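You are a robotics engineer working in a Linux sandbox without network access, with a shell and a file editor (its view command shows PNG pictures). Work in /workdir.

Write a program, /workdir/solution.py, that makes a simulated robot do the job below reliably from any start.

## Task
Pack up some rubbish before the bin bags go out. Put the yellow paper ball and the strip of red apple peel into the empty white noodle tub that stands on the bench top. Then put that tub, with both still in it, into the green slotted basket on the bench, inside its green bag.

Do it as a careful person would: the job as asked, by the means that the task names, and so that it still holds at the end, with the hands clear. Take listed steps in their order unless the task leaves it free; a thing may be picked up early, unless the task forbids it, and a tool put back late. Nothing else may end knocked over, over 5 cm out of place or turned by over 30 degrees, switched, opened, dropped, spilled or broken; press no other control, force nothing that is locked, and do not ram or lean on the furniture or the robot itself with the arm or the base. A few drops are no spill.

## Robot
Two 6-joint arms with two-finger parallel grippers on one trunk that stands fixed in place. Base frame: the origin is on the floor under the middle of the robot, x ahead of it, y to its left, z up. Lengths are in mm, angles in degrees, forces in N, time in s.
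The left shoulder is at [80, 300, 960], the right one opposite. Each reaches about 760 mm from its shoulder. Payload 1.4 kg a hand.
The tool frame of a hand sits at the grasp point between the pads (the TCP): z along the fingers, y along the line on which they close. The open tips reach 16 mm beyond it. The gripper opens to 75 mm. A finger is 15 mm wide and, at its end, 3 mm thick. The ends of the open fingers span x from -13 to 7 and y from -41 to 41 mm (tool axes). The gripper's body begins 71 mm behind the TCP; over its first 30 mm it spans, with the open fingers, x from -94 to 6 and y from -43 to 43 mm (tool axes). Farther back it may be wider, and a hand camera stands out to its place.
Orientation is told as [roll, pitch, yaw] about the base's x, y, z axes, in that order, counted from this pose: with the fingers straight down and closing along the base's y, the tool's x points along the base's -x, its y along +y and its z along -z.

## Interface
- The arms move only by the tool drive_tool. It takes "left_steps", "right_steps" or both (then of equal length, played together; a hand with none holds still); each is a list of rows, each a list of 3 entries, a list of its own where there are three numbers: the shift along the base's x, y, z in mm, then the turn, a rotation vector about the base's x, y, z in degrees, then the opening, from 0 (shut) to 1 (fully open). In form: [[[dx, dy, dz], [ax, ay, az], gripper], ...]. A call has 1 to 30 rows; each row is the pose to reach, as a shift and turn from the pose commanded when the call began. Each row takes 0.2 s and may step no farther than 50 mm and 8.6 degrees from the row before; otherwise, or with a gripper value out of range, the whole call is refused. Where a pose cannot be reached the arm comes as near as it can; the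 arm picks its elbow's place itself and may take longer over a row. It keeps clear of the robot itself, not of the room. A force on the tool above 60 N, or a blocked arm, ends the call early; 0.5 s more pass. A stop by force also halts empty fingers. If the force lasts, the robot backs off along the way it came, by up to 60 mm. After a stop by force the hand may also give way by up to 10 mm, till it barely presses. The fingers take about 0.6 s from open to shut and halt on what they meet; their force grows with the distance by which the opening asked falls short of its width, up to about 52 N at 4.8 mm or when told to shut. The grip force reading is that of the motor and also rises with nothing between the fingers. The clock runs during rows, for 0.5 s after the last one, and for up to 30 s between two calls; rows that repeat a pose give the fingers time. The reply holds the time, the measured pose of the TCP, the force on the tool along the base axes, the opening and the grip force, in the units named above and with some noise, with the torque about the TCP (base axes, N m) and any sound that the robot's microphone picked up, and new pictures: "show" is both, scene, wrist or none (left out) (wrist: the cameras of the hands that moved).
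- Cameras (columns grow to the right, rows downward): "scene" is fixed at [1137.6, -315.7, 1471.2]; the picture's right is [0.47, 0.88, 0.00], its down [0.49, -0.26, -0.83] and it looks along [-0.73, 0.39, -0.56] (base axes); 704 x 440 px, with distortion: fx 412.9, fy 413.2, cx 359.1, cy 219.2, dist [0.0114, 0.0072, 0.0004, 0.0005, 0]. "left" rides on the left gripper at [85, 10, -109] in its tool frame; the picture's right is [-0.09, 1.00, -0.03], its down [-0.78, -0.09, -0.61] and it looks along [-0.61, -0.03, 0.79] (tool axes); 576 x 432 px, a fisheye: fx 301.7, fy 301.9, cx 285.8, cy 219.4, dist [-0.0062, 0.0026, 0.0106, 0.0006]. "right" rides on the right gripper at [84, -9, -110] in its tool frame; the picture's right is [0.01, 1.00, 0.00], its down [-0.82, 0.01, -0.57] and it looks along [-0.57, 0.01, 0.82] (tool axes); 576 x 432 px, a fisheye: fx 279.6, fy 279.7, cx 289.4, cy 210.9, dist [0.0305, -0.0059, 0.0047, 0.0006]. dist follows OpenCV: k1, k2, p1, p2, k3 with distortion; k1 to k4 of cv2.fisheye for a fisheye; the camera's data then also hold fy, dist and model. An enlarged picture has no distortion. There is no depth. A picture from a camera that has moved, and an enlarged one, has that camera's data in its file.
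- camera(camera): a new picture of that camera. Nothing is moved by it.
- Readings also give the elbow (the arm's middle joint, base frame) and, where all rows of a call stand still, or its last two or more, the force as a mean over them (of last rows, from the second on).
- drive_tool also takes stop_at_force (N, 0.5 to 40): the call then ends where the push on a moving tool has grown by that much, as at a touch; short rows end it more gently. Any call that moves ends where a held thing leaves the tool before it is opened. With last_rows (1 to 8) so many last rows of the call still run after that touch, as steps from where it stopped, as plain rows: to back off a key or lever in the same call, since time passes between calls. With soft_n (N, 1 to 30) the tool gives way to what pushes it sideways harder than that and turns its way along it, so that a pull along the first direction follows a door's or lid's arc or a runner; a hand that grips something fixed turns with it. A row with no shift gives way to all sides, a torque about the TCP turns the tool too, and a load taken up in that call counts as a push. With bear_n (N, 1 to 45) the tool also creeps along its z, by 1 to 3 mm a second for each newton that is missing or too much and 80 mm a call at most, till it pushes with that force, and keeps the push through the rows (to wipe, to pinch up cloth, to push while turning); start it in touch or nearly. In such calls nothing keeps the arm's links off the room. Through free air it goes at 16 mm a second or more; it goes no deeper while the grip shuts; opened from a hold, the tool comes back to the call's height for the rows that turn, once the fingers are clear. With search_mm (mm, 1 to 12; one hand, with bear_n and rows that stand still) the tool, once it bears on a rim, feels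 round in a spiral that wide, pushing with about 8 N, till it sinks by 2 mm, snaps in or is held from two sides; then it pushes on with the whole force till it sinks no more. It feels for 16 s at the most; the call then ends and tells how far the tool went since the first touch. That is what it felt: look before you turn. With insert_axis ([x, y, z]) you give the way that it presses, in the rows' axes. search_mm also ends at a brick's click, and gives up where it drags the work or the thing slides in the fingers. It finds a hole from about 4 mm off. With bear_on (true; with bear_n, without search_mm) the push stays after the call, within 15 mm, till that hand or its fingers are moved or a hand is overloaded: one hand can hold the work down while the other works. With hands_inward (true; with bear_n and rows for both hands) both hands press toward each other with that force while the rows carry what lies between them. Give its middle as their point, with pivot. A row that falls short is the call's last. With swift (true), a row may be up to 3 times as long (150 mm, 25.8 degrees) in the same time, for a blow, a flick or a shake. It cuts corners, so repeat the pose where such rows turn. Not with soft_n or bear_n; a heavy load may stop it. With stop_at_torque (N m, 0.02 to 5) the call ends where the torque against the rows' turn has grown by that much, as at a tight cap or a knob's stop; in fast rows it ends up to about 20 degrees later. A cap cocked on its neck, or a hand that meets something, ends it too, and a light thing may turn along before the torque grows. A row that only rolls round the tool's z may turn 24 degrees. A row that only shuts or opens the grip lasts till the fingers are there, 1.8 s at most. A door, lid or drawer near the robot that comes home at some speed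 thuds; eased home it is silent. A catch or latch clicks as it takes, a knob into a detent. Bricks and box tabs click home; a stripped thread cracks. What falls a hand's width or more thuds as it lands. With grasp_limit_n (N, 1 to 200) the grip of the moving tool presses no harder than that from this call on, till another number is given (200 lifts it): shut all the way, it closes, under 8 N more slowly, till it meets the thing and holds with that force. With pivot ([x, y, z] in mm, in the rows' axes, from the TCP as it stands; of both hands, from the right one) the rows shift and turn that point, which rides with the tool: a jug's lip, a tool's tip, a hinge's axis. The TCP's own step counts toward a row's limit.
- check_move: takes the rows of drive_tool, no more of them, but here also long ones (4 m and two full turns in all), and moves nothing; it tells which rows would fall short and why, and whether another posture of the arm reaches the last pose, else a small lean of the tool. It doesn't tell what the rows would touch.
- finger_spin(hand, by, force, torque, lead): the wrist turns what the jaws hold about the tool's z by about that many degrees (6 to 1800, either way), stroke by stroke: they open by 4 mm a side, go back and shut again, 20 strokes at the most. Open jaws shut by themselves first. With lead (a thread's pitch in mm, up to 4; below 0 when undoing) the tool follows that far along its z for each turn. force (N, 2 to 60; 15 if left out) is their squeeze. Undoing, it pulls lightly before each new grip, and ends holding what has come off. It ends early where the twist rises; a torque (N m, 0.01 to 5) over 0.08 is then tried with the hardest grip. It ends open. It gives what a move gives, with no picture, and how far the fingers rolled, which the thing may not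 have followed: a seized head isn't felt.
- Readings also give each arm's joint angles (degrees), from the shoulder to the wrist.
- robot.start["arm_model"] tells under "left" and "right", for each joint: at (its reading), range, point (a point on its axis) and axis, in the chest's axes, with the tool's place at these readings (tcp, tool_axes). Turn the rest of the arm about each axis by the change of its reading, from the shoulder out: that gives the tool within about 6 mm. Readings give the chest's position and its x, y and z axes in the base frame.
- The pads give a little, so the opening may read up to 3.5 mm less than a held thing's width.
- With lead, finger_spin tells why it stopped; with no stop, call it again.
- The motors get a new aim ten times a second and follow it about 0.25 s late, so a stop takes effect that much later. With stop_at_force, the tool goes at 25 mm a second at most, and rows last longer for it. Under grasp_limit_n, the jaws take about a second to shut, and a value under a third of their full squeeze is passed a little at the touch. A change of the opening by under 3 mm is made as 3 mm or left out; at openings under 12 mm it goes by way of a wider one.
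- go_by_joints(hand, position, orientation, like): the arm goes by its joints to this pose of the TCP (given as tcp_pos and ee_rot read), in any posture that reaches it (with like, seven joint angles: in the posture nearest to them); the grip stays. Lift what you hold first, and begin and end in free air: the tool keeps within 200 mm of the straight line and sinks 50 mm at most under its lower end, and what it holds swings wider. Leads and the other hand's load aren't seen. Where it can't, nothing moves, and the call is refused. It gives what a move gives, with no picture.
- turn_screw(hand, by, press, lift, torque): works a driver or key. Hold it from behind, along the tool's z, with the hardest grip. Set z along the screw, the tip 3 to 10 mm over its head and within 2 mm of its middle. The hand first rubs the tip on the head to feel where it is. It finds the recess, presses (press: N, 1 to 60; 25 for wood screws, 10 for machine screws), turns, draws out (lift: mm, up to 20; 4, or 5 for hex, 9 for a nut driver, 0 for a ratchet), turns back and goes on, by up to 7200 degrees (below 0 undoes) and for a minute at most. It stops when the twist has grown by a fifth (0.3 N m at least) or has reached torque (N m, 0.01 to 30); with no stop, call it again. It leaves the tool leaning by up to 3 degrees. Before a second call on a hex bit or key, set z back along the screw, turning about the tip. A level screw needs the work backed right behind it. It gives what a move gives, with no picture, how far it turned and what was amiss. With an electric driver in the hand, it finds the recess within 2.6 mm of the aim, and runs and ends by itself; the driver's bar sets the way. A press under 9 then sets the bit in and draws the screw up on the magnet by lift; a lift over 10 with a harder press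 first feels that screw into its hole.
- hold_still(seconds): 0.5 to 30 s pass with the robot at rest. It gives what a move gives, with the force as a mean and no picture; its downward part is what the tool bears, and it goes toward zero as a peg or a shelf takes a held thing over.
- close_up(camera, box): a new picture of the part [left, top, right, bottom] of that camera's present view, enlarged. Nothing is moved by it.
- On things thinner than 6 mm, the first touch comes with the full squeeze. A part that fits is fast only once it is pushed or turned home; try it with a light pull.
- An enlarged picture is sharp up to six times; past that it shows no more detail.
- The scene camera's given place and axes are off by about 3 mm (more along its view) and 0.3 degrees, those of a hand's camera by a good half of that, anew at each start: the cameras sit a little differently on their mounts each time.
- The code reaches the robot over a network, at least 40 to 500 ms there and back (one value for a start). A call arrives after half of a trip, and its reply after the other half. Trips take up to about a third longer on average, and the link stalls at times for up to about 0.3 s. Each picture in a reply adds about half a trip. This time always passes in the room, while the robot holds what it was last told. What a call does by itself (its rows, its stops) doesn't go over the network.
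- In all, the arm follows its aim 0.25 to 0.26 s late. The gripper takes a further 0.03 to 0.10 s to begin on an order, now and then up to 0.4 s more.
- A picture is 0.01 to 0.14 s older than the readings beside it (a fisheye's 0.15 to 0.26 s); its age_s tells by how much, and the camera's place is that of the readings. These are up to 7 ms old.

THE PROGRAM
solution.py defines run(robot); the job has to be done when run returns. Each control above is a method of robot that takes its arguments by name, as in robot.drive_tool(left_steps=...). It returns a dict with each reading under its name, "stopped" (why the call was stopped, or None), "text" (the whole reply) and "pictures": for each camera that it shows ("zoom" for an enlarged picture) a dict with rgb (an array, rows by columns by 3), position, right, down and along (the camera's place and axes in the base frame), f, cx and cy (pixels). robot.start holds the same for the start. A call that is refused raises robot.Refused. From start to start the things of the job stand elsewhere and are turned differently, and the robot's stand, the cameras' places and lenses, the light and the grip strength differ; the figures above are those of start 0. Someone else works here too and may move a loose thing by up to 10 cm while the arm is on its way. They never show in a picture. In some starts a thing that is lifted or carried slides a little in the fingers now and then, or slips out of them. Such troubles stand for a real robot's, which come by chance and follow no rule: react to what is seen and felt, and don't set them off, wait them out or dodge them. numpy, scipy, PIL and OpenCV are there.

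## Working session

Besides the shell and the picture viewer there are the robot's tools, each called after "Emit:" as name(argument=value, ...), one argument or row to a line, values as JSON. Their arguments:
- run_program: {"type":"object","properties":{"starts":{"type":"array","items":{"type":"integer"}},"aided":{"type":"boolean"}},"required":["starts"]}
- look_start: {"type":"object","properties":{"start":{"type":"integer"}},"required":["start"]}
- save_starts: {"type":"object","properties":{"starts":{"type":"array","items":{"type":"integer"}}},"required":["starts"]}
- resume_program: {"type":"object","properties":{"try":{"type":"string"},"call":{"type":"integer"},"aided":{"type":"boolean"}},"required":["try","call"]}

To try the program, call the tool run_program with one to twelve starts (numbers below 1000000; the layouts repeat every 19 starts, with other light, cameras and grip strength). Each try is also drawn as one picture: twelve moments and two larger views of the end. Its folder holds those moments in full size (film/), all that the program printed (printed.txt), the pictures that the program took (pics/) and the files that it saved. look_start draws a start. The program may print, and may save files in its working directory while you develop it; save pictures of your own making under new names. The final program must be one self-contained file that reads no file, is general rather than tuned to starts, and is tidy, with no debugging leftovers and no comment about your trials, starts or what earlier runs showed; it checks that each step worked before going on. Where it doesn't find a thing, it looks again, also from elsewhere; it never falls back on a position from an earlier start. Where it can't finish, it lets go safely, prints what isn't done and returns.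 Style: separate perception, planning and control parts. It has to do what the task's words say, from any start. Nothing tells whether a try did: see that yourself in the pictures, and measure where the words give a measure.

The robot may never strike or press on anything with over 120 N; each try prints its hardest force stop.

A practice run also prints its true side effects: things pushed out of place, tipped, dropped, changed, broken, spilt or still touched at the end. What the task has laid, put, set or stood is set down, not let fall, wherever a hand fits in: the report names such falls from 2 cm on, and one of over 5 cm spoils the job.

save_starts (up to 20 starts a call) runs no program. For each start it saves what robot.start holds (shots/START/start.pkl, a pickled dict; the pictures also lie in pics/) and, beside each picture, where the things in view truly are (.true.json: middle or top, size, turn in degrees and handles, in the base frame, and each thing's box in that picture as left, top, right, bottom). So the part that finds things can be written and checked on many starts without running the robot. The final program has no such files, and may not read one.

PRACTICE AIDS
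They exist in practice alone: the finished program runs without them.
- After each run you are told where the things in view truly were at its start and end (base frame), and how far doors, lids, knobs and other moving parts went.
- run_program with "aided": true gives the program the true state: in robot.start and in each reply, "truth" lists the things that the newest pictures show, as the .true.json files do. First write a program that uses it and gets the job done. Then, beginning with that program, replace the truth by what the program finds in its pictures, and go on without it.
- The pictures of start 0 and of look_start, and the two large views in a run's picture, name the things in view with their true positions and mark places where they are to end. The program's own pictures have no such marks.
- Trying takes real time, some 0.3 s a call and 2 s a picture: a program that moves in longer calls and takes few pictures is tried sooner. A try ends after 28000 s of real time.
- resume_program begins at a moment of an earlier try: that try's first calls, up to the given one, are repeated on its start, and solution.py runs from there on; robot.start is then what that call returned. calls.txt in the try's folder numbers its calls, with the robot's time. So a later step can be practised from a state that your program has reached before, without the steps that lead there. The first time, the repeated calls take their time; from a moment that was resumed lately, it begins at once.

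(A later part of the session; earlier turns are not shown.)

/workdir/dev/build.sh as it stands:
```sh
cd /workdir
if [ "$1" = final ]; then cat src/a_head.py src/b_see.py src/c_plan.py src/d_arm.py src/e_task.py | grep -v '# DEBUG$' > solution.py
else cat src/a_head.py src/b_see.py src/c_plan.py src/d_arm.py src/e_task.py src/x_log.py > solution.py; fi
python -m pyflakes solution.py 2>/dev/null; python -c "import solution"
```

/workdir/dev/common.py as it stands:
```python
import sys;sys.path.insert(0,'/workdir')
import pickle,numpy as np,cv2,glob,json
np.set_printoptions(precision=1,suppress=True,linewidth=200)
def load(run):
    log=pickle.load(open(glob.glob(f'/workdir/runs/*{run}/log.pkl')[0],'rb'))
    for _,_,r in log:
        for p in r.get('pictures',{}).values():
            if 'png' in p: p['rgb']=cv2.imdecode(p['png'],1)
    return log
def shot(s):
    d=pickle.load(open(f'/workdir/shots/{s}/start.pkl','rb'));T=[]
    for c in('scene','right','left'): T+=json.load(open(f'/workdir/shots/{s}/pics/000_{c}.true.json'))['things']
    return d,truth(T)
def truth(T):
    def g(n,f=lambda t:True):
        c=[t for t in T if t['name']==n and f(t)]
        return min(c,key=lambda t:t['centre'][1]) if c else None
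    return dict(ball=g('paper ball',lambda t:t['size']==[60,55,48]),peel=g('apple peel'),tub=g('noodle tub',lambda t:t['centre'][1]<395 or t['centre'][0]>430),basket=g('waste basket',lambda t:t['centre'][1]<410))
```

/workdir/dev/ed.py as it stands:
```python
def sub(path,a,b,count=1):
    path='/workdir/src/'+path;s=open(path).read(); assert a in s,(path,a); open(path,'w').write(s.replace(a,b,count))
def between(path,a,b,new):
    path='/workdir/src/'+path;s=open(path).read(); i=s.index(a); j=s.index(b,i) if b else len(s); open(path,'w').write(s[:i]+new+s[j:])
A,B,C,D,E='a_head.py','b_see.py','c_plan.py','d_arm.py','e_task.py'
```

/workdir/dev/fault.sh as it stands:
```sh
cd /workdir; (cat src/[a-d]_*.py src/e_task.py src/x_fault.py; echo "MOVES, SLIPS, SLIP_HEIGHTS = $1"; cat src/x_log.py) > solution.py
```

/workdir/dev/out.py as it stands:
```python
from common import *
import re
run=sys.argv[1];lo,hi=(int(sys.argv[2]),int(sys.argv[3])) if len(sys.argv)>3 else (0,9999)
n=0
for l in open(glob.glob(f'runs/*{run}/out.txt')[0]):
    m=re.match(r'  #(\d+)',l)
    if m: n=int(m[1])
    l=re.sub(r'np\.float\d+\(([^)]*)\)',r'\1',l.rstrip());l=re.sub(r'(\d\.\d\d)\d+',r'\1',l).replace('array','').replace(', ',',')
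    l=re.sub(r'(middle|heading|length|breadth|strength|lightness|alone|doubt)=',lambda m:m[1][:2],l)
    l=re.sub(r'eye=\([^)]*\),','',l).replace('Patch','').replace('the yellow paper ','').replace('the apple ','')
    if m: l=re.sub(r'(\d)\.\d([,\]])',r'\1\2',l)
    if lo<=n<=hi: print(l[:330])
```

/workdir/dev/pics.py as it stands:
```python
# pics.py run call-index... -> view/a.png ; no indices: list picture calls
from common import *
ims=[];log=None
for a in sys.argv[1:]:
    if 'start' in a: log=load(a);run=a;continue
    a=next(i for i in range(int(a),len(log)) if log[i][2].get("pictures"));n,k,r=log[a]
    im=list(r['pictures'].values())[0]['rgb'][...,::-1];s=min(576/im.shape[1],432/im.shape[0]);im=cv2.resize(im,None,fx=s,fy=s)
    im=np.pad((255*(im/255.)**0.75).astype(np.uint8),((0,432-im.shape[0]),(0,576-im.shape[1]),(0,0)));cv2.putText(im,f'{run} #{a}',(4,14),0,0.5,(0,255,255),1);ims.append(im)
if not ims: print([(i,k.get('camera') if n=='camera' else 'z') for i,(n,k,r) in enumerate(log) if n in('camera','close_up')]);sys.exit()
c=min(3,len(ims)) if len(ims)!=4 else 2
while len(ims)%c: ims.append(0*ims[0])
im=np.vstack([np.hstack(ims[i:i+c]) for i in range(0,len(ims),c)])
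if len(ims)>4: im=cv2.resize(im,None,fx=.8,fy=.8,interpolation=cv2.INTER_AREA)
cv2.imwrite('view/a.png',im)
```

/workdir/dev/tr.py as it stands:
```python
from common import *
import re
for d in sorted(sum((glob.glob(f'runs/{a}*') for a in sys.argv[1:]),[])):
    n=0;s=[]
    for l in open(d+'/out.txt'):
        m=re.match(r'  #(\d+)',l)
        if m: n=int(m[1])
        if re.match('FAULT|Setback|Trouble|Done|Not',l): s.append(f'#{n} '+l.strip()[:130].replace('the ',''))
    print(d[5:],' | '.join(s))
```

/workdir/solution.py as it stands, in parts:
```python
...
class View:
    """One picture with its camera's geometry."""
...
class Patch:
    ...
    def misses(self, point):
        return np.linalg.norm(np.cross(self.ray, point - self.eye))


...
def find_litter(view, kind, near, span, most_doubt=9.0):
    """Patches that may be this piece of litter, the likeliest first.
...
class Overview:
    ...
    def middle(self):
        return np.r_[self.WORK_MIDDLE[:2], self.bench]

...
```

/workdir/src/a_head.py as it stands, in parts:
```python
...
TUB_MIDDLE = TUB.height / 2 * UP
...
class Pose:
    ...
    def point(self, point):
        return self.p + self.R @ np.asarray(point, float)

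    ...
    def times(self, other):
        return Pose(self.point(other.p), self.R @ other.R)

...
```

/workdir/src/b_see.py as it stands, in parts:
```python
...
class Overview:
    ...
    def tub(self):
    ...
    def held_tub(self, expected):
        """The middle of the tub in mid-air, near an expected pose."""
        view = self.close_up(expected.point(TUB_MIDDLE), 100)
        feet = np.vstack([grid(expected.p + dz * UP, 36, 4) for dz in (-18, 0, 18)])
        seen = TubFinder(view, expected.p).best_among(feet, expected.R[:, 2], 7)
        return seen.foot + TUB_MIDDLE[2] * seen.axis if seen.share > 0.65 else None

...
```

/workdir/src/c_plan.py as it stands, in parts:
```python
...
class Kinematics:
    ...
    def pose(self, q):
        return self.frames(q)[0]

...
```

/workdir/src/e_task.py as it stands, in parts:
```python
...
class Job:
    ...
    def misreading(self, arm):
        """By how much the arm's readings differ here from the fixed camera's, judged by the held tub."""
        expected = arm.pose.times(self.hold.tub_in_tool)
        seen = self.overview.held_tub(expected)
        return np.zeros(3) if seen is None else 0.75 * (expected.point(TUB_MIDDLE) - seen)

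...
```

```bash
cd /workdir/dev; python - <<'X'
from ed import *
between(E,'    def misreading(self, arm):','    def carry_over_basket','''    def misreading(self, arm):
        """By how much the arm's readings differ here from the fixed camera's, judged by the held tub.

        A difference larger than the arm's play means a wrong fit, and is left out.
        """
        expected = arm.pose.times(self.hold.tub_in_tool)
        seen = self.overview.held_tub(expected)
        difference = np.zeros(3) if seen is None else expected.point(TUB_MIDDLE) - seen
        return 0.75 * difference if np.linalg.norm(difference) < 25 else np.zeros(3)

''')
X
cd ..; sh dev/fault.sh "True, (), (0,1)"; python -c "import solution"
```

```text
(no output)
```

Emit:
run_program(
  starts=[19,22,25,28,31,33,34,37],
  aided=true,
)

```text
start 19: the program ran to its end; ended at 188 s after 96 calls; force stops 0; side effects: none; picture: runs/024_start19/film.png
truly, at the start (base frame, mm): paper ball middle [667.0, -192.0, 784.0], turned -10.0 degrees; noodle tub middle [466.0, 57.0, 803.0], turned -34.0 degrees; apple peel middle [570.0, -241.0, 766.0], turned -175.0 degrees; waste basket middle [543.0, 267.0, 865.0], turned 39.0 degrees; black bin's bag middle [379.0, 515.0, 905.0]; black waste bin middle [376.0, 520.0, 880.0], turned 39.0 degrees; green basket's bag middle [541.0, 268.0, 899.0]; black bin's bag drawstring middle [380.0, 518.0, 929.0]; green basket's bag drawstring middle [544.0, 276.0, 901.0]; waste basket middle [661.0, 518.0, 865.0], turned 39.0 degrees; paper ball middle [742.0, -74.0, 781.0], turned -29.0 degrees; outer folded bag strip middle [682.0, 97.0, 772.0], its own corners [[562.0, 77.0, 760.0], [638.0, -16.0, 760.0], [721.0, 51.0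, 761.0], [645.0, 144.0, 761.0]], 37% lying open; bin bag roll middle [698.0, 110.0, 779.0], turned -51.0 degrees; inner folded bag strip middle [698.0, 110.0, 776.0], its own corners [[646.0, 145.0, 760.0], [721.0, 52.0, 761.0], [738.0, 65.0, 761.0], [662.0, 158.0, 761.0]], 15% lying open
truly, at the end (base frame, mm): paper ball middle [522.0, 270.0, 821.0], turned 98.0 degrees; noodle tub middle [541.0, 264.0, 837.0], turned -13.0 degrees; apple peel middle [546.0, 245.0, 807.0], turned -147.0 degrees; waste basket middle [542.0, 269.0, 865.0], turned 39.0 degrees; black bin's bag drawstring middle [380.0, 518.0, 929.0]; black bin's bag middle [379.0, 515.0, 905.0]; green basket's bag drawstring middle [537.0, 268.0, 915.0]; black waste bin middle [376.0, 520.0, 880.0], turned 39.0 degrees; green basket's bag middle [539.0, 269.0, 884.0]
truly, parts that move: spray bottle trigger turns from 0 (shut) to 20 (open) degrees: -0 at the start, -0 to -0 on the way, -0 at the end

start 22: the program ran to its end; ended at 188 s after 104 calls; force stops 0; side effects: none; picture: runs/024_start22/film.png
truly, at the start (base frame, mm): paper ball middle [523.0, -118.0, 787.0], turned -93.0 degrees; noodle tub middle [428.0, 19.0, 806.0], turned -148.0 degrees; apple peel middle [553.0, -202.0, 768.0], turned -54.0 degrees; waste basket middle [532.0, 303.0, 868.0], turned 40.0 degrees; green basket's bag middle [530.0, 304.0, 902.0]; green basket's bag drawstring middle [533.0, 312.0, 904.0]; black bin's bag middle [365.0, 549.0, 908.0]; black waste bin middle [363.0, 553.0, 883.0], turned 40.0 degrees; black bin's bag drawstring middle [366.0, 551.0, 932.0]; outer folded bag strip middle [673.0, 135.0, 775.0], its own corners [[553.0, 113.0, 763.0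], [630.0, 21.0, 763.0], [712.0, 89.0, 764.0], [636.0, 181.0, 764.0]], 37% lying open; bin bag roll middle [689.0, 147.0, 782.0], turned -50.0 degrees; inner folded bag strip middle [689.0, 147.0, 779.0], its own corners [[636.0, 182.0, 763.0], [713.0, 89.0, 764.0], [730.0, 103.0, 764.0], [653.0, 195.0, 764.0]], 15% lying open; waste basket middle [647.0, 555.0, 868.0], turned 40.0 degrees; paper ball middle [735.0, -36.0, 783.0], turned -28.0 degrees
truly, at the end (base frame, mm): paper ball middle [524.0, 300.0, 823.0], turned -137.0 degrees; noodle tub middle [529.0, 302.0, 838.0], turned -140.0 degrees; apple peel middle [497.0, 306.0, 800.0], turned 59.0 degrees; waste basket middle [529.0, 307.0, 868.0], turned 40.0 degrees; green basket's bag drawstring middle [526.0, 306.0, 918.0]; black bin's bag drawstring middle [366.0, 551.0, 932.0]; green basket's bag middle [525.0, 307.0, 886.0]; black bin's bag middle [365.0, 549.0, 908.0]; black waste bin middle [363.0, 553.0, 883.0], turned 40.0 degrees
truly, parts that move: spray bottle trigger turns from 0 (shut) to 20 (open) degrees: -0 at the start, -0 to -0 on the way, -0 at the end

start 25: the program ran to its end; ended at 228 s after 114 calls; force stops 0; side effects: none; picture: runs/024_start25/film.png
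truly, at the start (base frame, mm): paper ball middle [670.0, -171.0, 791.0], turned 0.0 degrees; noodle tub middle [494.0, 68.0, 810.0], turned 87.0 degrees; apple peel middle [612.0, -99.0, 772.0], turned -32.0 degrees; waste basket middle [585.0, 315.0, 872.0], turned 43.0 degrees; black bin's bag middle [403.0, 550.0, 912.0]; black waste bin middle [400.0, 555.0, 887.0], turned 43.0 degrees; black bin's bag drawstring middle [403.0, 553.0, 936.0]; green basket's bag middle [584.0, 316.0, 906.0]; green basket's bag drawstring middle [585.0, 325.0, 908.0]
truly, at the end (base frame, mm): paper ball middle [562.0, 324.0, 821.0], turned 101.0 degrees; noodle tub middle [581.0, 318.0, 836.0], turned 121.0 degrees; apple peel middle [580.0, 294.0, 810.0], turned 51.0 degrees; waste basket middle [583.0, 319.0, 872.0], turned 44.0 degrees; black bin's bag drawstring middle [403.0, 553.0, 936.0]; black bin's bag middle [403.0, 550.0, 912.0]; green basket's bag drawstring middle [581.0, 326.0, 917.0]; black waste bin middle [400.0, 555.0, 887.0], turned 43.0 degrees; green basket's bag middle [581.0, 320.0, 891.0]
truly, parts that move: spray bottle trigger turns from 0 (shut) to 20 (open) degrees: -0 at the start, -0 to -0 on the way, -0 at the end

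start 28: the program ran to its end; ended at 389 s after 305 calls; force stops 0; side effects: none; picture: runs/024_start28/film.png
truly, at the start (base frame, mm): paper ball middle [639.0, -202.0, 790.0], turned -146.0 degrees; noodle tub middle [444.0, 0.0, 809.0], turned 67.0 degrees; apple peel middle [526.0, -125.0, 772.0], turned 153.0 degrees; waste basket middle [501.0, 271.0, 872.0], turned 47.0 degrees; green basket's bag middle [499.0, 271.0, 905.0]; green basket's bag drawstring middle [501.0, 280.0, 905.0]; black bin's bag middle [304.0, 493.0, 912.0]; black waste bin middle [301.0, 498.0, 886.0], turned 47.0 degrees; black bin's bag drawstring middle [305.0, 496.0, 935.0]; outer folded bag strip middle [662.0, 121.0, 778.0], its own corners [[546.0, 85.0, 767.0], [634.0, 3.0, 767.0], [707.0, 81.0, 767.0], [619.0, 163.0, 767.0]], 37% lying open; bin bag roll middle [676.0, 136.0, 785.0], turned -43.0 degrees; inner folded bag strip middle [676.0, 136.0, 783.0], its own corners [[620.0, 163.0, 767.0], [707.0, 82.0, 767.0], [722.0, 97.0, 767.0], [634.0, 179.0, 767.0]], 15% lying open; waste basket middle [584.0, 535.0, 872.0], turned 47.0 degrees; paper ball middle [745.0, -40.0, 788.0], turned -21.0 degrees
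truly, at the end (base frame, mm): paper ball middle [463.0, -10.0, 794.0], turned -143.0 degrees; noodle tub middle [442.0, -2.0, 809.0], turned 69.0 degrees; apple peel middle [419.0, -3.0, 774.0], turned -140.0 degrees; waste basket middle [501.0, 271.0, 872.0], turned 47.0 degrees; black bin's bag drawstring middle [305.0, 496.0, 935.0]; black bin's bag middle [304.0, 493.0, 912.0]; black waste bin middle [301.0, 498.0, 886.0], turned 47.0 degrees; green basket's bag drawstring middle [500.0, 280.0, 905.0]; green basket's bag middle [499.0, 271.0, 904.0]

start 31: the program ran to its end; ended at 116 s after 93 calls; force stops 0; side effects: none; picture: runs/024_start31/film.png
truly, at the start (base frame, mm): paper ball middle [646.0, -160.0, 791.0], turned -127.0 degrees; noodle tub middle [407.0, 55.0, 810.0], turned -142.0 degrees; apple peel middle [422.0, -84.0, 773.0], turned -147.0 degrees; waste basket middle [471.0, 264.0, 873.0], turned 42.0 degrees; black bin's bag drawstring middle [293.0, 504.0, 936.0]; black bin's bag middle [292.0, 501.0, 913.0]; black waste bin middle [290.0, 506.0, 887.0], turned 42.0 degrees; noodle tub middle [291.0, 498.0, 816.0], turned 83.0 degrees; greasy napkin middle [292.0, 497.0, 807.0], turned 167.0 degrees; green basket's bag drawstring middle [471.0, 273.0, 909.0]; green basket's bag middle [469.0, 265.0, 906.0]; waste basket middle [574.0, 521.0, 873.0], turned 42.0 degrees; paper ball middle [690.0, -65.0, 789.0], turned -25.0 degrees; fresh bag drawstring middle [-27.0, 727.0, 780.0]
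truly, at the end (base frame, mm): paper ball middle [392.0, 50.0, 795.0], turned -92.0 degrees; noodle tub middle [409.0, 59.0, 810.0], turned -141.0 degrees; waste basket middle [471.0, 264.0, 873.0], turned 42.0 degrees; black bin's bag drawstring middle [293.0, 504.0, 936.0]; green basket's bag drawstring middle [471.0, 273.0, 909.0]; green basket's bag middle [469.0, 265.0, 906.0]; black bin's bag middle [292.0, 501.0, 913.0]; black waste bin middle [290.0, 506.0, 887.0], turned 42.0 degrees; noodle tub middle [291.0, 498.0, 816.0], turned 83.0 degrees; greasy napkin middle [291.0, 497.0, 807.0], turned 167.0 degrees; waste basket middle [574.0, 521.0, 873.0], turned 42.0 degrees

start 33: the program ran to its end; ended at 224 s after 128 calls; force stops 0; side effects: none; picture: runs/024_start33/film.png
truly, at the start (base frame, mm): paper ball middle [700.0, -309.0, 783.0], turned 127.0 degrees; noodle tub middle [619.0, -183.0, 802.0], turned 116.0 degrees; apple peel middle [523.0, -237.0, 764.0], turned -68.0 degrees; waste basket middle [595.0, 167.0, 864.0], turned 42.0 degrees; black bin's bag middle [417.0, 405.0, 904.0]; black waste bin middle [415.0, 409.0, 879.0], turned 42.0 degrees; black bin's bag drawstring middle [418.0, 408.0, 928.0]; noodle tub middle [416.0, 402.0, 807.0], turned 82.0 degrees; greasy napkin middle [417.0, 400.0, 799.0], turned 167.0 degrees; green basket's bag middle [594.0, 167.0, 898.0]; green basket's bag drawstring middle [596.0, 176.0, 899.0]; waste basket middle [700.0, 423.0, 864.0], turned 42.0 degrees; outer folded bag strip middle [744.0, 4.0, 771.0], its own corners [[625.0, -23.0, 759.0], [705.0, -111.0, 759.0], [785.0, -40.0, 760.0], [704.0, 49.0, 760.0]], 37% lying open; bin bag roll middle [758.0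, 18.0, 778.0], turned -48.0 degrees; inner folded bag strip middle [758.0, 18.0, 775.0], its own corners [[704.0, 50.0, 760.0], [785.0, -39.0, 760.0], [801.0, -25.0, 760.0], [720.0, 64.0, 760.0]], 15% lying open
truly, at the end (base frame, mm): paper ball middle [576.0, 171.0, 814.0], turned -22.0 degrees; noodle tub middle [589.0, 180.0, 834.0], turned 170.0 degrees; apple peel middle [613.0, 180.0, 801.0], turned -56.0 degrees; waste basket middle [593.0, 171.0, 864.0], turned 42.0 degrees; black bin's bag drawstring middle [418.0, 408.0, 927.0]; black bin's bag middle [417.0, 405.0, 904.0]; black waste bin middle [415.0, 409.0, 879.0], turned 42.0 degrees; noodle tub middle [415.0, 403.0, 806.0], turned 82.0 degrees; greasy napkin middle [416.0, 402.0, 798.0], turned 167.0 degrees; green basket's bag drawstring middle [599.0, 189.0, 929.0]; green basket's bag middle [593.0, 171.0, 883.0]
truly, parts that move: spray bottle trigger turns from 0 (shut) to 20 (open) degrees: -0 at the start, -0 to -0 on the way, -0 at the end

start 34: the program ran to its end; ended at 177 s after 101 calls; force stops 0; side effects: none; picture: runs/024_start34/film.png
truly, at the start (base frame, mm): paper ball middle [623.0, -141.0, 778.0], turned -20.0 degrees; noodle tub middle [413.0, 76.0, 797.0], turned 2.0 degrees; apple peel middle [550.0, -194.0, 760.0], turned -41.0 degrees; waste basket middle [516.0, 285.0, 859.0], turned 47.0 degrees; black bin's bag middle [319.0, 507.0, 900.0]; green basket's bag middle [515.0, 286.0, 893.0]; green basket's bag drawstring middle [516.0, 294.0, 895.0]; black waste bin middle [316.0, 512.0, 874.0], turned 47.0 degrees; black bin's bag drawstring middle [320.0, 510.0, 923.0]; waste basket middle [599.0, 550.0, 859.0], turned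 47.0 degrees; outer folded bag strip middle [678.0, 136.0, 766.0], its own corners [[562.0, 99.0, 754.0], [650.0, 18.0, 754.0], [723.0, 96.0, 755.0], [635.0, 178.0, 755.0]], 37% lying open; bin bag roll middle [692.0, 151.0, 773.0], turned -43.0 degrees; inner folded bag strip middle [692.0, 151.0, 771.0], its own corners [[636.0, 178.0, 755.0], [723.0, 97.0, 755.0], [738.0, 112.0, 755.0], [650.0, 194.0, 755.0]], 15% lying open
truly, at the end (base frame, mm): paper ball middle [502.0, 286.0, 813.0], turned 107.0 degrees; noodle tub middle [517.0, 281.0, 830.0], turned 39.0 degrees; apple peel middle [518.0, 306.0, 784.0], turned 169.0 degrees; waste basket middle [516.0, 285.0, 859.0], turned 47.0 degrees; black bin's bag drawstring middle [320.0, 510.0, 923.0]; black bin's bag middle [319.0, 507.0, 900.0]; green basket's bag drawstring middle [511.0, 287.0, 907.0]; black waste bin middle [316.0, 512.0, 874.0], turned 47.0 degrees; green basket's bag middle [512.0, 285.0, 879.0]
truly, parts that move: spray bottle trigger turns from 0 (shut) to 20 (open) degrees: -0 at the start, -0 to -0 on the way, -0 at the end

start 37: the program ran to its end; ended at 219 s after 110 calls; force stops 0; side effects: none; picture: runs/024_start37/film.png
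truly, at the start (base frame, mm): paper ball middle [535.0, -186.0, 791.0], turned -68.0 degrees; noodle tub middle [432.0, 22.0, 809.0], turned -159.0 degrees; apple peel middle [526.0, -59.0, 772.0], turned -151.0 degrees; waste basket middle [512.0, 254.0, 872.0], turned 43.0 degrees; black bin's bag middle [333.0, 491.0, 912.0]; black waste bin middle [330.0, 495.0, 887.0], turned 43.0 degrees; black bin's bag drawstring middle [333.0, 494.0, 935.0]; green basket's bag middle [510.0, 255.0, 905.0]; green basket's bag drawstring middle [513.0, 263.0, 906.0]; waste basket middle [615.0, 511.0, 872.0], turned 43.0 degrees; paper ball middle [731.0, -75.0, 788.0], turned -25.0 degrees; outer folded bag strip middle [661.0, 92.0, 779.0], its own corners [[543.0, 65.0, 767.0], [624.0, -24.0, 767.0], [703.0, 49.0, 767.0], [621.0, 137.0, 767.0]], 37% lying open; bin bag roll middle [676.0, 106.0, 786.0], turned -47.0 degrees; inner folded bag strip middle [676.0, 106.0, 783.0], its own corners [[622.0, 138.0, 767.0], [703.0, 49.0, 767.0], [719.0, 64.0, 768.0], [638.0, 152.0, 768.0]], 15% lying open; spray bottle middle [740.0, 378.0, 902.0], turned -147.0 degrees
truly, at the end (base frame, mm): paper ball middle [526.0, 255.0, 817.0], turned -77.0 degrees; noodle tub middle [508.0, 257.0, 836.0], turned -129.0 degrees; apple peel middle [478.0, 260.0, 804.0], turned -107.0 degrees; waste basket middle [509.0, 258.0, 872.0], turned 43.0 degrees; black bin's bag drawstring middle [333.0, 494.0, 935.0]; black bin's bag middle [333.0, 491.0, 912.0]; green basket's bag drawstring middle [508.0, 266.0, 917.0]; black waste bin middle [330.0, 495.0, 887.0], turned 43.0 degrees; green basket's bag middle [507.0, 259.0, 891.0]
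truly, parts that move: spray bottle trigger turns from 0 (shut) to 20 (open) degrees: -0 at the start, -0 to -0 on the way, -0 at the end
```

```bash
cd /workdir; python dev/tr.py 024
```

```text
024_start19 #3 FAULT moved yellow paper ball [ 65.8 -73.9  -0. ] after 0 looks | #18 FAULT moved tub [ 50.6 -12.7  -0. ] after 0 looks | #33 FAULT moved apple peel [56.2 66.1 -0. ] after 2 looks | #69 FAULT moved tub [55.7 -4.5 -0. ] after 1 looks | #95 Done.
024_start22 #3 FAULT moved yellow paper ball [53.5 65.6 -0. ] after 3 looks | #12 Setback: yellow paper ball isn't in fingers. | #29 FAULT moved tub [-25.9  58.2  -0. ] after 0 looks | #42 FAULT moved apple peel [-9.8 65.1 -0. ] after 2 looks | #78 FAULT moved tub [ -7.3 -65.   -0. ] after 0 looks | #103 Done.
024_start25 #3 FAULT moved yellow paper ball [78.5 52.3 -0. ] after 2 looks | #32 FAULT moved apple peel [41.5 43.4 -0. ] after 1 looks | #48 FAULT moved tub [25.3 59.6 -0. ] after 1 looks | #51 Setback: right arm was stopped: stopped in row 9 (right hand): held thing left tool; commanded pose is now mea | #89 FAULT moved tub [-97.8 -12.7  -0. ] after 0 looks | #113 Not done: apple peel wasn't seen in tub
024_start28 #3 FAULT moved yellow paper ball [67.1 51.6 -0. ] after 3 looks | #12 Setback: yellow paper ball isn't in fingers. | #41 FAULT moved apple peel [50.9 65.6 -0. ] after 1 looks | #66 Setback: right arm was stopped: stopped in row 5 (right hand): held thing left tool; commanded pose is now mea | #80 Setback: apple peel isn't where it was. | #102 Setback: apple peel isn't where it was. | #122 Setback: apple peel isn't where it was. | #136 Setback: apple peel isn't where it was. | #150 Setback: apple peel isn't where it was. | #176 Setback: apple peel isn't where it was. | #194 Setback: apple peel isn't where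 it was. | #210 Setback: apple peel isn't where it was. | #230 Setback: apple peel isn't where it was. | #254 Setback: apple peel isn't where it was. | #272 Setback: apple peel isn't where it was. | #288 Setback: apple peel isn't where it was. | #302 Setback: apple peel isn't where it was. | #305 Not done: apple peel wasn't seen in tub; tub wasn't seen in basket
024_start31 #3 FAULT moved yellow paper ball [ 58.8 -10.9  -0. ] after 1 looks | #30 FAULT moved apple peel [-92.1  -8.8  -0. ] after 0 looks | #61 Setback: apple peel doesn't show in tub. | #63 Setback: apple peel is out of reach. | #63 Setback: apple peel is out of reach. | #63 Setback: apple peel is out of reach. | #63 Not done: apple peel wasn't seen in tub; tub wasn't seen in basket
024_start33 #3 FAULT moved yellow paper ball [62.  31.5 -0. ] after 2 looks | #16 Setback: yellow paper ball isn't in fingers. | #54 FAULT moved apple peel [ 9.1 58.5 -0. ] after 1 looks | #82 FAULT moved tub [-13.8  92.8  -0. ] after 0 looks | #127 Done.
024_start34 #3 FAULT moved yellow paper ball [47.3 37.3 -0. ] after 2 looks | #33 FAULT moved apple peel [-73.3 -53.   -0. ] after 3 looks | #42 Setback: apple peel isn't in fingers. | #75 FAULT moved tub [-4.7 82.6 -0. ] after 0 looks | #100 Done.
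024_start37 #3 FAULT moved yellow paper ball [45.9 85.2 -0. ] after 0 looks | #18 Setback: right arm was stopped: stopped in row 3 (right hand): held thing left tool; commanded pose is now mea | #47 FAULT moved apple peel [54.5 81.  -0. ] after 1 looks | #68 FAULT moved tub [13.4 86.9 -0. ] after 0 looks | #83 FAULT moved tub [36.4 65.1 -0. ] after 1 looks | #109 Done.
```

```bash
cd /workdir; echo 28; python dev/out.py 024_start28 52 82 | cut -c1-210; grep locate runs/024_start28/out.txt | sed 's/np.float[0-9]*//g;s/eye=array([^)]*)//;s/\(\.[0-9][0-9]\)[0-9]*/\1/g' | cut -c1-230; echo 31;  python dev/out.py 024_start31 40 64 | cut -c1-210 | head -50
```

```text
28
  #52 t87.0 r n15 d[9,-103,-30] p[469,-190,880] r[6,-8,-23] F[-2,0,0] w38.9 g0.1
in tool [  9.7   1.2 105.1]
grasp [ 472.2 -191.   775.1] [-38.   7.  -0.] 1.14
  #53 t89.0 r n6 d[4,-2,-55] p[473,-191,828] r[6,-8,-24] F[-0,0,1] w38.9 g0.1
sight peel [(mi([ 525. ,-128.8, 775.1]),he152.79,le34.08,br8.16,hue=24.84,st0.67,li-1.08,al0.83,unevenness=0.09,do0.29)]
in tool [-15.6  78.   55.9]
grasp [ 525.  -128.8  775.1] [-47.1   7.   -0. ] 1.41
  #55 t91.6 r n6 d[52,66,57] p[524,-127,884] r[7,-8,-28] F[-3,-1,0] w38.9 g0.1
sight peel [(mi([ 529.1,-123.4, 775.1]),he149.97,le36.85,br9.79,hue=26.17,st0.88,li-1.31,al1.0,unevenness=0.05,do0.00)]
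in tool [ 11.2   3.1 111.4]
grasp [ 529.1 -126.2  772.6] [-49.2   7.    0. ] 1.54
  #57 t94.1 r n7 d[5,-1,-61] p[529,-126,827] r[6,-8,-29] F[-1,-0,1] w38.9 g0.0
sight peel [(mi([ 530.7,-120.6, 772.6]),he149.97,le35.79,br9.69,hue=27.48,st0.96,li-1.39,al1.0,unevenness=0.05,do0.00)]
in tool [ 7.1  3.6 56.2]
grasp [ 531.5 -123.4  770.3] [-50.   7.   0.] 1.51
  #59 t96.5 r n7 d[5,1,-43] p[534,-125,786] r[6,-7,-30] F[-3,-0,2] w38.9 g0.3
  #60 t97.9 r n3 d[-0,1,-6] p[535,-125,786] r[6,-7,-30] F[2,1,5] w38.9 g0.3
touch 2 6.87 [-0.1 -0.   6.5]
sight peel [(mi([ 530.4,-117. , 770.3]),he150.74,le32.27,br9.51,hue=31.08,st1.00,li-1.66,al0.83,unevenness=0.23,do0.00)]
in tool [11.4  2.4  9. ]
  #62 t101.9 r n2 d[0,0,0] p[530,-131,784] r[5,-7,-30] F[-1,-1,4] w10.4 g12.5
  #63 t104.0 r n7 d[-4,3,105] p[528,-127,864] r[5,-7,-30] F[-0,-0,-2] w10.4 g11.3
  #64 t107.5 r n11 d[-147,74,83] p[382,-51,954] r[24,-29,5] F[1,-0,-1] w10.4 g12.1
sight right [439.7   5.2 770.4] [ 1.8  1.4 57.3] 0.93
   foot [445.3   9.7 773.7] skew [-4.   2.5 -0. ]
  #66 t110.3 r n8 d[66,66,-68] p[430,-1,927] r[20,-30,5] F[0,-0,0] w0.4 g0.0 stopped in row 5 (right hand): the held thing left the tool; the commanded pose is now the measured one
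Setback: the right arm was stopped: stopped in row 5 (right hand): the held thing left the tool; the commanded pose is now the measured one.
  #67 t112.6 r n8 d[0,0,0] p[430,-1,927] r[20,-30,5] F[0,0,0] w0.4 g0.1
  #68 t113.9 r n2 d[0,0,0] p[430,-2,927] r[20,-30,5] F[0,0,0] w16.3 g0.1
  #69 t117.7 r n15 d[-153,-300,195] p[279,-301,1122] r[-0,-36,-0] F[1,1,2] w16.3 g0.1
survey [439.6  -2.4 769.6] [493.2 272.8 769.6]
locate (mi([ 367.6,-195.5, 776.6]),he47.23,le46.07,br1.62,hue=74.03,st0.15,li-0.42,al0.83,unevenness=0.07,do6.07)
grasp [ 367.6 -195.5  780.7] [28.2  7.   0. ] 0.84
  #80 t125.4 r n12 d[91,111,-238] p[370,-193,887] r[0,-11,46] F[0,-0,1] w38.5 g0.0
sight peel []
Setback: peel isn't where it was.
  #82 t127.3 r n4 d[3,1,41] p[370,-192,918] r[1,-11,46] F[0,0,-2] w38.5 g0.0
locate Patch(, middle=array([ 633. , -196.7,  791. ]), heading=(110.46), length=(53.53), breadth=(47.99), hue=(76.86), strength=(0.39), lightness=(-0.26), alone=(1.0), unevenness=(0.25), doubt=(0.00))
locate Patch(, middle=array([ 633.1, -196.7,  791. ]), heading=(110.56), length=(53.56), breadth=(48.03), hue=(77.05), strength=(0.40), lightness=(-0.25), alone=(1.0), unevenness=(0.25), doubt=(0.00))
locate Patch(, middle=array([ 523.1, -125.4,  774.6]), heading=(152.36), length=(36.07), breadth=(9.93), hue=(17.87), strength=(0.82), lightness=(-1.18), alone=(0.70), unevenness=(0.53), doubt=(5.60))
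locate Patch(, middle=array([ 367.6, -195.5,  776.6]), heading=(47.23), length=(46.07), breadth=(1.62), hue=(74.03), strength=(0.15), lightness=(-0.42), alone=(0.83), unevenness=(0.07), doubt=(6.07))
locate Patch(, middle=array([ 366.8, -196.2,  776.6]), heading=(47.19), length=(46.28), breadth=(1.59), hue=(73.61), strength=(0.15), lightness=(-0.42), alone=(0.83), unevenness=(0.07), doubt=(6.18))
locate Patch(, middle=array([ 367.8, -195.2,  776.6]), heading=(47.25), length=(46.68), breadth=(1.64), hue=(74.42), strength=(0.15), lightness=(-0.41), alone=(0.83), unevenness=(0.06), doubt=(5.98))
locate Patch(, middle=array([ 367.1, -196. ,  776.6]), heading=(47.21), length=(45.09), breadth=(1.62), hue=(74.38), strength=(0.15), lightness=(-0.42), alone=(0.83), unevenness=(0.07), doubt=(6.06))
locate Patch(, middle=array([ 367.8, -195.3,  776.6]), heading=(47.20), length=(46.88), breadth=(1.62), hue=(73.51), strength=(0.15), lightness=(-0.42), alone=(0.83), unevenness=(0.06), doubt=(6.07))
locate Patch(, middle=array([ 367.6, -195.4,  776.6]), heading=(47.17), length=(46.84), breadth=(1.58), hue=(73.57), strength=(0.15), lightness=(-0.42), alone=(0.83), unevenness=(0.07), doubt=(6.22))
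locate Patch(, middle=array([ 367.4, -195.7,  776.6]), heading=(47.06), length=(45.29), breadth=(1.63), hue=(73.38), strength=(0.15), lightness=(-0.42), alone=(0.83), unevenness=(0.07), doubt=(6.02))
locate Patch(, middle=array([ 367.6, -195.5,  776.6]), heading=(47.24), length=(46.72), breadth=(1.63), hue=(73.49), strength=(0.15), lightness=(-0.42), alone=(0.83), unevenness=(0.08), doubt=(6.02))
locate Patch(, middle=array([ 368.1, -194.8,  776.6]), heading=(47.13), length=(45.23), breadth=(1.55), hue=(73.40), strength=(0.15), lightness=(-0.42), alone=(0.83), unevenness=(0.08), doubt=(6.31))
locate Patch(, middle=array([ 367.5, -195.5,  776.6]), heading=(47.19), length=(46.41), breadth=(1.66), hue=(74.40), strength=(0.15), lightness=(-0.41), alone=(0.83), unevenness=(0.07), doubt=(5.92))
locate Patch(, middle=array([ 367.9, -195.1,  776.6]), heading=(47.19), length=(47.26), breadth=(1.61), hue=(74.71), strength=(0.15), lightness=(-0.42), alone=(0.83), unevenness=(0.07), doubt=(6.10))
locate Patch(, middle=array([ 367.6, -195.5,  776.6]), heading=(47.19), length=(46.32), breadth=(1.63), hue=(74.10), strength=(0.15), lightness=(-0.42), alone=(0.83), unevenness=(0.07), doubt=(6.02))
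locate Patch(, middle=array([ 367.8, -195.3,  776.6]), heading=(47.22), length=(47.05), breadth=(1.56), hue=(73.29), strength=(0.15), lightness=(-0.42), alone=(0.83), unevenness=(0.07), doubt=(6.28))
31
  #40 t60.4 r n7 d[-3,4,-42] p[425,-70,803] r[4,-15,32] F[0,-0,1] w38.0 g0.1
  #41 t61.8 r n4 d[-0,-0,-6] p[425,-70,798] r[4,-15,32] F[0,-0,2] w38.0 g0.2
touch 2 6.94 [2.5 1.3 1.6]
  #42 t63.4 r n4 d[-0,-0,-6] p[424,-69,790] r[4,-15,32] F[-4,-3,2] w38.0 g0.1
touch 8 1.64 [ 1.5  1.6 -5.9]
  #43 t64.6 r n3 d[1,-1,-6] p[426,-70,790] r[4,-15,32] F[0,-0,4] w38.0 g0.1
touch 14 -5.85 [ 2.8  0.9 -6.5]
sight peel [(mi([413.3,-74.7,786.9]),he-145.37,le28.82,br9.49,hue=18.48,st0.90,li-1.69,al0.83,unevenness=0.33,do0.47)]
in tool [7.8 3.9 9.1]
  #45 t68.5 r n2 d[0,0,0] p[427,-71,789] r[4,-15,32] F[-1,-1,4] w11.5 g10.0
  #46 t70.6 r n7 d[1,-0,97] p[421,-74,867] r[4,-15,32] F[-4,-2,-1] w11.8 g10.3
  #47 t74.2 r n11 d[-108,125,54] p[317,53,935] r[-3,-57,33] F[0,-1,0] w11.8 g10.5
sight right [384.6  78.5 787.6] [ 2.2  1.3 57.2] 0.99
   foot [390.1  81.7 790.8] skew [-6.6  2.4 -0.1]
  #49 t76.6 r n3 d[-26,2,7] p[292,54,934] r[-3,-54,36] F[0,-1,-2] w11.5 g11.0
sight right [388.   83.5 790.7] [ 0.2  0.1 57.3] 0.99
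   foot [388.6  83.7 791.2] skew [-6.5  2.1 -0.1]
  #51 t79.8 r n9 d[107,30,-18] p[395,87,926] r[-0,-50,34] F[0,-0,2] w11.5 g10.3
sight right [401.8  76.3 790. ] [-0.9 -0.5 57.3] 0.8
   shift [12.  -8.1 -1.2]
release [ 28.9  -7.8  24.6 -15.6  48.7  -6.2] 9.22
  #53 t82.6 r n8 d[10,1,-81] p[408,90,850] r[-0,-50,34] F[-0,-0,3] w11.5 g10.0
  #54 t84.0 r n4 d[5,4,-22] p[412,91,824] r[-3,-53,36] F[0,1,3] w11.5 g10.3
  #55 t85.3 r n3 d[3,3,4] p[414,91,824] r[-3,-53,36] F[-2,-3,0] w11.5 g9.8
  #56 t86.5 r n3 d[1,2,2] p[415,93,824] r[-3,-53,36] F[-2,-3,1] w11.5 g10.1
release lag [-0.2 -0.5 -3.2]
  #57 t87.8 r n2 d[0,0,0] p[416,93,824] r[-3,-53,36] F[-0,-2,0] w17.4 g0.0
  #58 t89.2 r n4 d[-8,-5,29] p[405,86,841] r[-1,-49,34] F[2,4,-3] w17.4 g0.1
  #59 t90.5 r n2 d[0,0,0] p[404,86,840] r[-1,-49,34] F[-0,1,-2] w29.4 g0.0
  #60 t92.5 r n7 d[-13,-2,80] p[394,85,920] r[-1,-49,34] F[0,0,-2] w25.4 g0.0
  #61 t98.3 r n25 d[42,-20,11] p[437,68,948] r[14,15,-45] F[-5,-3,-0] w25.4 g0.0
sight right [421.9  81.  785.3] [-0.3  1.1 57.3] 0.91
areas 2246.92 0.0 28.27
in tub {'ball': ([-14.8, -8.5, 28. ])}
Setback: peel doesn't show in the tub.
  #63 t103.0 r n17 d[-160,-370,177] p[276,-302,1118] r[-0,-35,0] F[2,2,3] w25.4 g0.0
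survey [415.6  47.8 781.8] [475.  246.2 781.8]
locate (mi([755.2, 38. ,788.8]),he49.32,le21.96,br6.59,hue=53.56,st0.79,li-0.63,al0.54,unevenness=0.04,do5.58)
Setback: peel is out of reach.
survey [415.6  47.6 781.8] [474.5 247.2 781.8]
locate (mi([755.2, 38. ,788.8]),he49.33,le21.98,br6.57,hue=53.58,st0.80,li-0.63,al0.54,unevenness=0.04,do5.59)
Setback: peel is out of reach.
survey [415.6  47.6 781.8] [475.  246.2 781.8]
locate (mi([755.2, 38. ,788.8]),he49.22,le21.95,br6.58,hue=53.62,st0.79,li-0.63,al0.54,unevenness=0.04,do5.64)
Setback: peel is out of reach.
Not done: peel wasn't seen in the tub; the tub wasn't seen in the basket
```

```bash
cd /workdir; echo 25; python dev/out.py 024_start25 40 90 | cut -c1-190 | grep -v "^touch\|^grasp\|^in tool"; echo 37;  python dev/out.py 024_start37 14 20 | cut -c1-250
```

```text
25
  #41 t76.6 r n6 d[11,-10,-70] p[602,-104,825] r[7,-26,-30] F[-1,-1,0] w38.0 g0.0
sight peel [(mi([ 608.5,-104.7, 771.2]),he150.82,le27.36,br8.88,hue=40.73,st0.99,li-1.25,al1.0,unevenness=0.12,do4.66e-05)]
  #43 t79.7 r n7 d[10,-2,-37] p[612,-105,789] r[7,-26,-30] F[-2,-0,1] w38.0 g0.0
  #44 t81.4 r n4 d[-1,-2,-8] p[613,-106,785] r[8,-26,-30] F[-4,-0,2] w38.0 g0.0
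  #45 t83.3 r n4 d[0,-1,-6] p[613,-106,785] r[8,-26,-30] F[2,2,3] w38.0 g0.1
sight peel [(mi([ 603.8,-100.2, 771.7]),he153.38,le18.77,br7.66,hue=43.84,st1.26,li-1.75,al0.91,unevenness=0.11,do4.22)]
  #47 t87.1 r n2 d[0,0,0] p[615,-108,784] r[7,-27,-30] F[-7,-3,3] w8.7 g11.0
  #48 t89.2 r n6 d[-13,11,106] p[596,-102,859] r[7,-26,-30] F[6,1,-1] w8.7 g10.4
FAULT moved tub [25.3 59.6 -0. ] after 1 looks
  #49 t93.2 r n12 d[-218,131,55] p[380,31,921] r[-9,-45,1] F[3,5,1] w8.7 g10.2
   foot [476.1  11.1 766.9] skew [-1.2  0.2  0. ]
  #51 t96.9 r n9 d[108,-27,-41] p[488,7,901] r[-11,-45,2] F[0,-0,0] w0.0 g1.5 stopped in row 9 (right hand): the held thing left the tool; the commanded pose is now the measured one
Setback: the right arm was stopped: stopped in row 9 (right hand): the held thing left the tool; the commanded pose is now the measured one.
  #52 t99.4 r n8 d[0,0,0] p[488,7,901] r[-11,-45,2] F[-0,0,0] w0.0 g1.0
  #53 t100.9 r n2 d[0,0,0] p[488,7,901] r[-11,-45,2] F[0,0,-0] w14.8 g0.1
  #54 t102.4 r n3 d[1,1,24] p[488,6,913] r[-11,-45,3] F[-0,-0,-3] w14.8 g0.1
  #55 t106.8 r n17 d[-213,-308,193] p[278,-301,1120] r[-0,-35,-0] F[1,2,3] w14.8 g0.1
survey [490.5  73.3 766.8] [581.  322.5 766.8]
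  #66 t120.6 r n26 d[201,430,-195] p[478,126,927] r[-27,10,135] F[-4,-8,-1] w14.8 g0.0
sight right [502.   69.  769.5] [-0.8  1.2 57.3] 0.86
areas 1931.83 0.0 0.0
in tub {'ball': ([-6.2,11.3,28. ])}
  #68 t123.2 r n4 d[8,-66,18] p[483,65,935] r[-25,11,129] F[6,9,1] w14.8 g0.1
search [488.8   7.1 766.9] None
  #70 t128.9 r n20 d[-96,-159,139] p[388,-95,1083] r[0,-21,31] F[1,1,1] w14.8 g0.0
search [543.9  17.6 766.8] None
  #72 t132.9 r n12 d[57,-240,-5] p[446,-333,1079] r[0,-20,-5] F[-7,1,-6] w14.8 g0.0
search [ 643.3 -339.4  766.8] None
  #74 t136.1 r n8 d[-146,34,-14] p[302,-301,1061] r[-0,-12,0] F[2,-0,3] w14.8 g0.0
search [ 419.4 -291.2  766.8] None
  #76 t140.0 r n11 d[-74,186,7] p[226,-115,1069] r[-0,-14,48] F[-1,-4,-6] w14.8 g0.0
search [303.6 -11.3 766.8] None
  #78 t144.0 r n12 d[52,-187,50] p[278,-300,1119] r[0,-35,-0] F[1,3,4] w14.8 g0.1
  #79 t149.8 l n24 d[205,-364,-177] p[483,-64,943] r[23,8,-123] F[-8,13,-4] w0.0 g43.1
search [488.8   7.1 766.8] None
  #81 t155.3 l n20 d[-97,161,136] p[384,95,1080] r[-0,-20,-32] F[-3,2,-3] w0.0 g43.5
search [506.6  15.2 766.8] None
  #83 t159.5 l n13 d[58,238,0] p[444,333,1080] r[0,-20,4] F[-6,0,-3] w0.0 g43.1
search [588.  341.2 766.8] None
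  #85 t162.4 l n7 d[-145,-36,-16] p[300,299,1060] r[-0,-11,0] F[3,0,3] w0.0 g42.9
search [375.1 296.3 766.8] None
  #87 t166.2 l n11 d[-72,-185,8] p[227,114,1068] r[0,-13,-48] F[-2,3,-3] w0.0 g43.2
search [282.4  47.1 766.8] None
locate None
  #89 t170.2 l n12 d[53,187,50] p[279,298,1118] r[0,-35,-0] F[-1,-1,-0] w0.0 g42.9
survey [490.4  73.7 766.8] [581.  322.5 766.8]
FAULT moved tub [-97.8 -12.7  -0. ] after 0 looks
37
  #15 t23.4 r n6 d[5,2,-46] p[524,-186,799] r[-0,-15,13] F[-1,-1,2] w75.1 g0.0
sight ball [(mi([ 523.5,-189.1, 794.5]),he-164.77,le47.40,br43.64,hue=89.50,st0.41,li0.09,al0.83,unevenness=0.20,do0.01)]
in tool [-2.2 -1.4  9.5]
  #17 t26.4 r n2 d[0,0,0] p[524,-187,797] r[0,-14,13] F[-2,-1,1] w54.2 g7.3
  #18 t29.1 r n7 d[-6,-2,93] p[520,-188,821] r[0,-14,13] F[-7,-2,-1] w19.1 g0.1 stopped in row 3 (right hand): the held thing left the tool; the commanded pose is now the measured one
Setback: the right arm was stopped: stopped in row 3 (right hand): the held thing left the tool; the commanded pose is now the measured one.
  #19 t31.7 r n8 d[0,0,0] p[520,-187,821] r[0,-14,13] F[-1,0,1] w0.0 g27.5
  #20 t33.5 r n2 d[0,0,0] p[520,-187,821] r[0,-14,13] F[-3,-0,-0] w60.3 g0.0
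```

```bash
cd /workdir; for f in runs/01[89]*/out.txt runs/02[0234]*/out.txt; do grep areas $f | head -2 | awk '{printf "%d/%d/%d  ", $2,$3,$4} END {printf " | "}'; done; echo; python dev/pics.py 024_start31 62 024_start25 67; cat > dev/alike.py <<'X'
from common import *
import solution as S, os
from multiprocessing import Pool
def one(d):
    log=load(d[5:]);T=truth(log[0][2]['truth']);bench=T['tub']['foot_top_z'][0];mid=np.array([540,20,bench+7.])
    al=S.find_litter(S.View(log[0][2]['pictures']['scene']),S.Peel,mid,500,1e9);out=[]
    peel=np.array(T['peel']['centre'])
    for i,(n,k,r) in enumerate(log):
        t=truth(r.get('truth',[]))
        for c,p in r.get('pictures',{}).items():
            if c=='scene':continue
            for f in S.find_litter(S.View(p),S.Peel,mid,3000,7):
                if np.linalg.norm(f.middle-mid)>450: continue
                if any(t[x] and f.misses(np.array(t[x]['centre']))<r_ for x,r_ in(('peel',35),('tub',60),('ball',35))): continue
                a=min(al,key=lambda a:f.misses(a.middle))
                out.append((round(f.doubt,1),d[5:],i,c,f.middle[:2].round(),'hue%.0f len%.0f br%.1f'%(f.hue,f.length,f.breadth),'alike miss %.0f doubt %.0f'%(f.misses(a.middle),a.doubt)))
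    return sorted(out,key=lambda o:o[0])[:3],sorted(round(a.doubt) for a in al)
with Pool(8) as P:
    for o,a in P.map(one,sorted(sum((glob.glob(f'runs/{a}*') for a in sys.argv[1:]),[]))):
        for x in o: print(*x)
print(a)
X
sh dev/build.sh; python dev/alike.py 024 021 020
```

```text
2140/0/0  2224/289/228   | 1906/0/0  1921/302/339   | 2320/0/0  2354/357/353   | 2223/0/0  2232/165/0   | 2161/0/0  2319/0/304   | 2400/0/0  2432/183/22   | 2247/0/0  2318/0/424   | 2009/0/0  2011/92/0   | 2136/0/0  2222/205/15   | 2101/0/0  2067/66/0   | 2323/0/0  2328/205/123   | 1876/0/0  1927/303/266   | 2116/0/0  2128/272/226   | 2205/0/0  2201/296/280   | 2180/0/0  2200/233/155   | 2332/0/0  2431/347/293   | 2504/0/0  2589/376/307   | 2359/0/0  2422/150/0   | 2300/0/0  2328/331/236   | 2363/0/0  2413/203/167   | 2107/0/0  2075/7/444   | 2352/0/0  2289/406/335   | 2109/0/0  2127/413/340   | 2425/0/0  2487/181/121   | 2551/0/0  2586/193/0   | 2088/0/0  2120/265/221   | 2218/0/0  2198/203/167   | 2138/0/0  2174/325/313   | 2261/0/0  2173/357/256   | 2127/0/0  2106/212/234   | 2143/0/0  2088/258/210   | 2149/0/0  2204/40/15   | 2286/0/0  2362/369/275   | 2134/0/0  2156/340/325   | 2228/0/0  2299/334/165   | 2296/0/0  2435/312/280   | 2080/0/0  2078/171/0   | 2079/0/0  2041/119/123   | 2010/0/0  2038/197/177   | 2248/0/0  2182/342/270   | 2119/0/0  2087/101/0   | 2140/0/0  2166/220/81   | 2170/0/0  2105/49/74   | 2114/0/0  2116/428/402   | 1953/0/0  1972/485/460   | 2192/0/0  2488/312/230   | 1964/0/0  1931/0/0   | 2440/0/0   | 2156/0/0  2246/0/28   | 2109/0/0  2128/405/403   | 2167/0/0  2051/0/327   | 2288/0/0  2140/218/110   | 
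3.3 020_start20 136 left [912. -68.] hue45 len28 br11.4 alike miss 125 doubt 988
3.4 020_start20 116 right [ 917. -115.] hue50 len30 br9.0 alike miss 74 doubt 988
3.6 020_start20 136 left [750. 134.] hue51 len37 br13.3 alike miss 40 doubt 67
4.3 020_start23 87 left [902. 157.] hue44 len32 br8.9 alike miss 23 doubt 26
4.8 020_start23 56 right [725. 138.] hue43 len19 br12.8 alike miss 29 doubt 26
5.9 020_start23 13 right [772. 135.] hue47 len22 br14.5 alike miss 21 doubt 26
0.7 020_start26 80 right [339. -54.] hue38 len41 br4.8 alike miss 134 doubt 4
0.9 020_start26 20 right [349. -68.] hue41 len33 br4.9 alike miss 110 doubt 4
2.0 020_start26 40 right [893. -71.] hue27 len28 br8.6 alike miss 122 doubt 479
2.0 020_start29 52 right [ 885. -152.] hue19 len33 br11.1 alike miss 157 doubt 987
2.0 020_start29 77 left [785.  52.] hue47 len26 br7.6 alike miss 21 doubt 128
4.3 020_start29 15 right [ 874. -153.] hue10 len47 br13.2 alike miss 141 doubt 987
1.5 020_start32 95 left [852. 233.] hue39 len22 br10.3 alike miss 110 doubt 70
1.8 020_start35 79 left [ 922. -217.] hue32 len31 br12.2 alike miss 126 doubt 1019
2.0 020_start35 79 left [731.  -1.] hue35 len47 br13.6 alike miss 28 doubt 76
2.3 020_start35 23 right [769.  12.] hue38 len50 br12.6 alike miss 14 doubt 76
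2.0 021_start21 55 right [ 881. -192.] hue50 len27 br9.2 alike miss 116 doubt 0
6.6 021_start21 84 right [836.  -9.] hue62 len19 br6.2 alike miss 16 doubt 115
2.1 021_start24 12 right [ 932. -167.] hue53 len27 br9.8 alike miss 134 doubt 978
2.1 021_start24 32 right [ 944. -176.] hue57 len27 br10.2 alike miss 134 doubt 978
6.5 021_start24 79 right [252.  33.] hue51 len19 br10.7 alike miss 152 doubt 0
1.2 021_start27 103 left [817.  57.] hue46 len40 br11.3 alike miss 14 doubt 99
1.4 021_start27 101 left [807.  68.] hue48 len43 br12.1 alike miss 24 doubt 99
2.5 021_start27 38 right [796.  17.] hue50 len36 br11.8 alike miss 45 doubt 99
2.4 021_start33 31 right [ 798. -249.] hue40 len24 br9.3 alike miss 54 doubt 771
6.9 021_start36 116 left [824.  77.] hue55 len48 br10.1 alike miss 5 doubt 132
2.0 024_start19 0 left [ 761. -112.] hue28 len41 br9.1 alike miss 118 doubt 85
2.4 024_start19 0 left [ 509. -195.] hue18 len32 br11.4 alike miss 35 doubt 0
5.9 024_start19 94 left [970.  97.] hue51 len19 br5.3 alike miss 45 doubt 778
3.6 024_start25 46 right [ 530. -198.] hue22 len28 br5.8 alike miss 111 doubt 0
4.9 024_start25 86 left [ 437. -345.] hue34 len20 br5.9 alike miss 264 doubt 0
6.4 024_start25 23 right [143. 153.] hue2 len21 br12.7 alike miss 259 doubt 0
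1.0 024_start28 247 right [299. -93.] hue38 len25 br6.7 alike miss 222 doubt 0
1.7 024_start28 173 right [ 358. -151.] hue38 len23 br9.2 alike miss 165 doubt 0
1.7 024_start28 231 right [ 284. -295.] hue11 len22 br10.9 alike miss 286 doubt 0
0.0 024_start31 21 right [435. -37.] hue14 len42 br11.1 alike miss 48 doubt 0
0.0 024_start31 35 right [454. -58.] hue15 len44 br10.6 alike miss 42 doubt 0
5.3 024_start31 73 zoom [752.  49.] hue54 len22 br6.8 alike miss 16 doubt 96
2.1 024_start33 29 right [ 863. -193.] hue48 len37 br10.8 alike miss 66 doubt 771
2.1 024_start33 117 left [858. -53.] hue62 len28 br7.8 alike miss 10 doubt 71
3.3 024_start33 110 left [982. -10.] hue72 len26 br5.2 alike miss 21 doubt 115
6.0 024_start34 0 right [828.  79.] hue54 len46 br13.6 alike miss 6 doubt 151
7.0 024_start37 0 right [ 337. -188.] hue38 len22 br6.0 alike miss 187 doubt 1026
[0, 22, 68, 100, 131, 1026]
```

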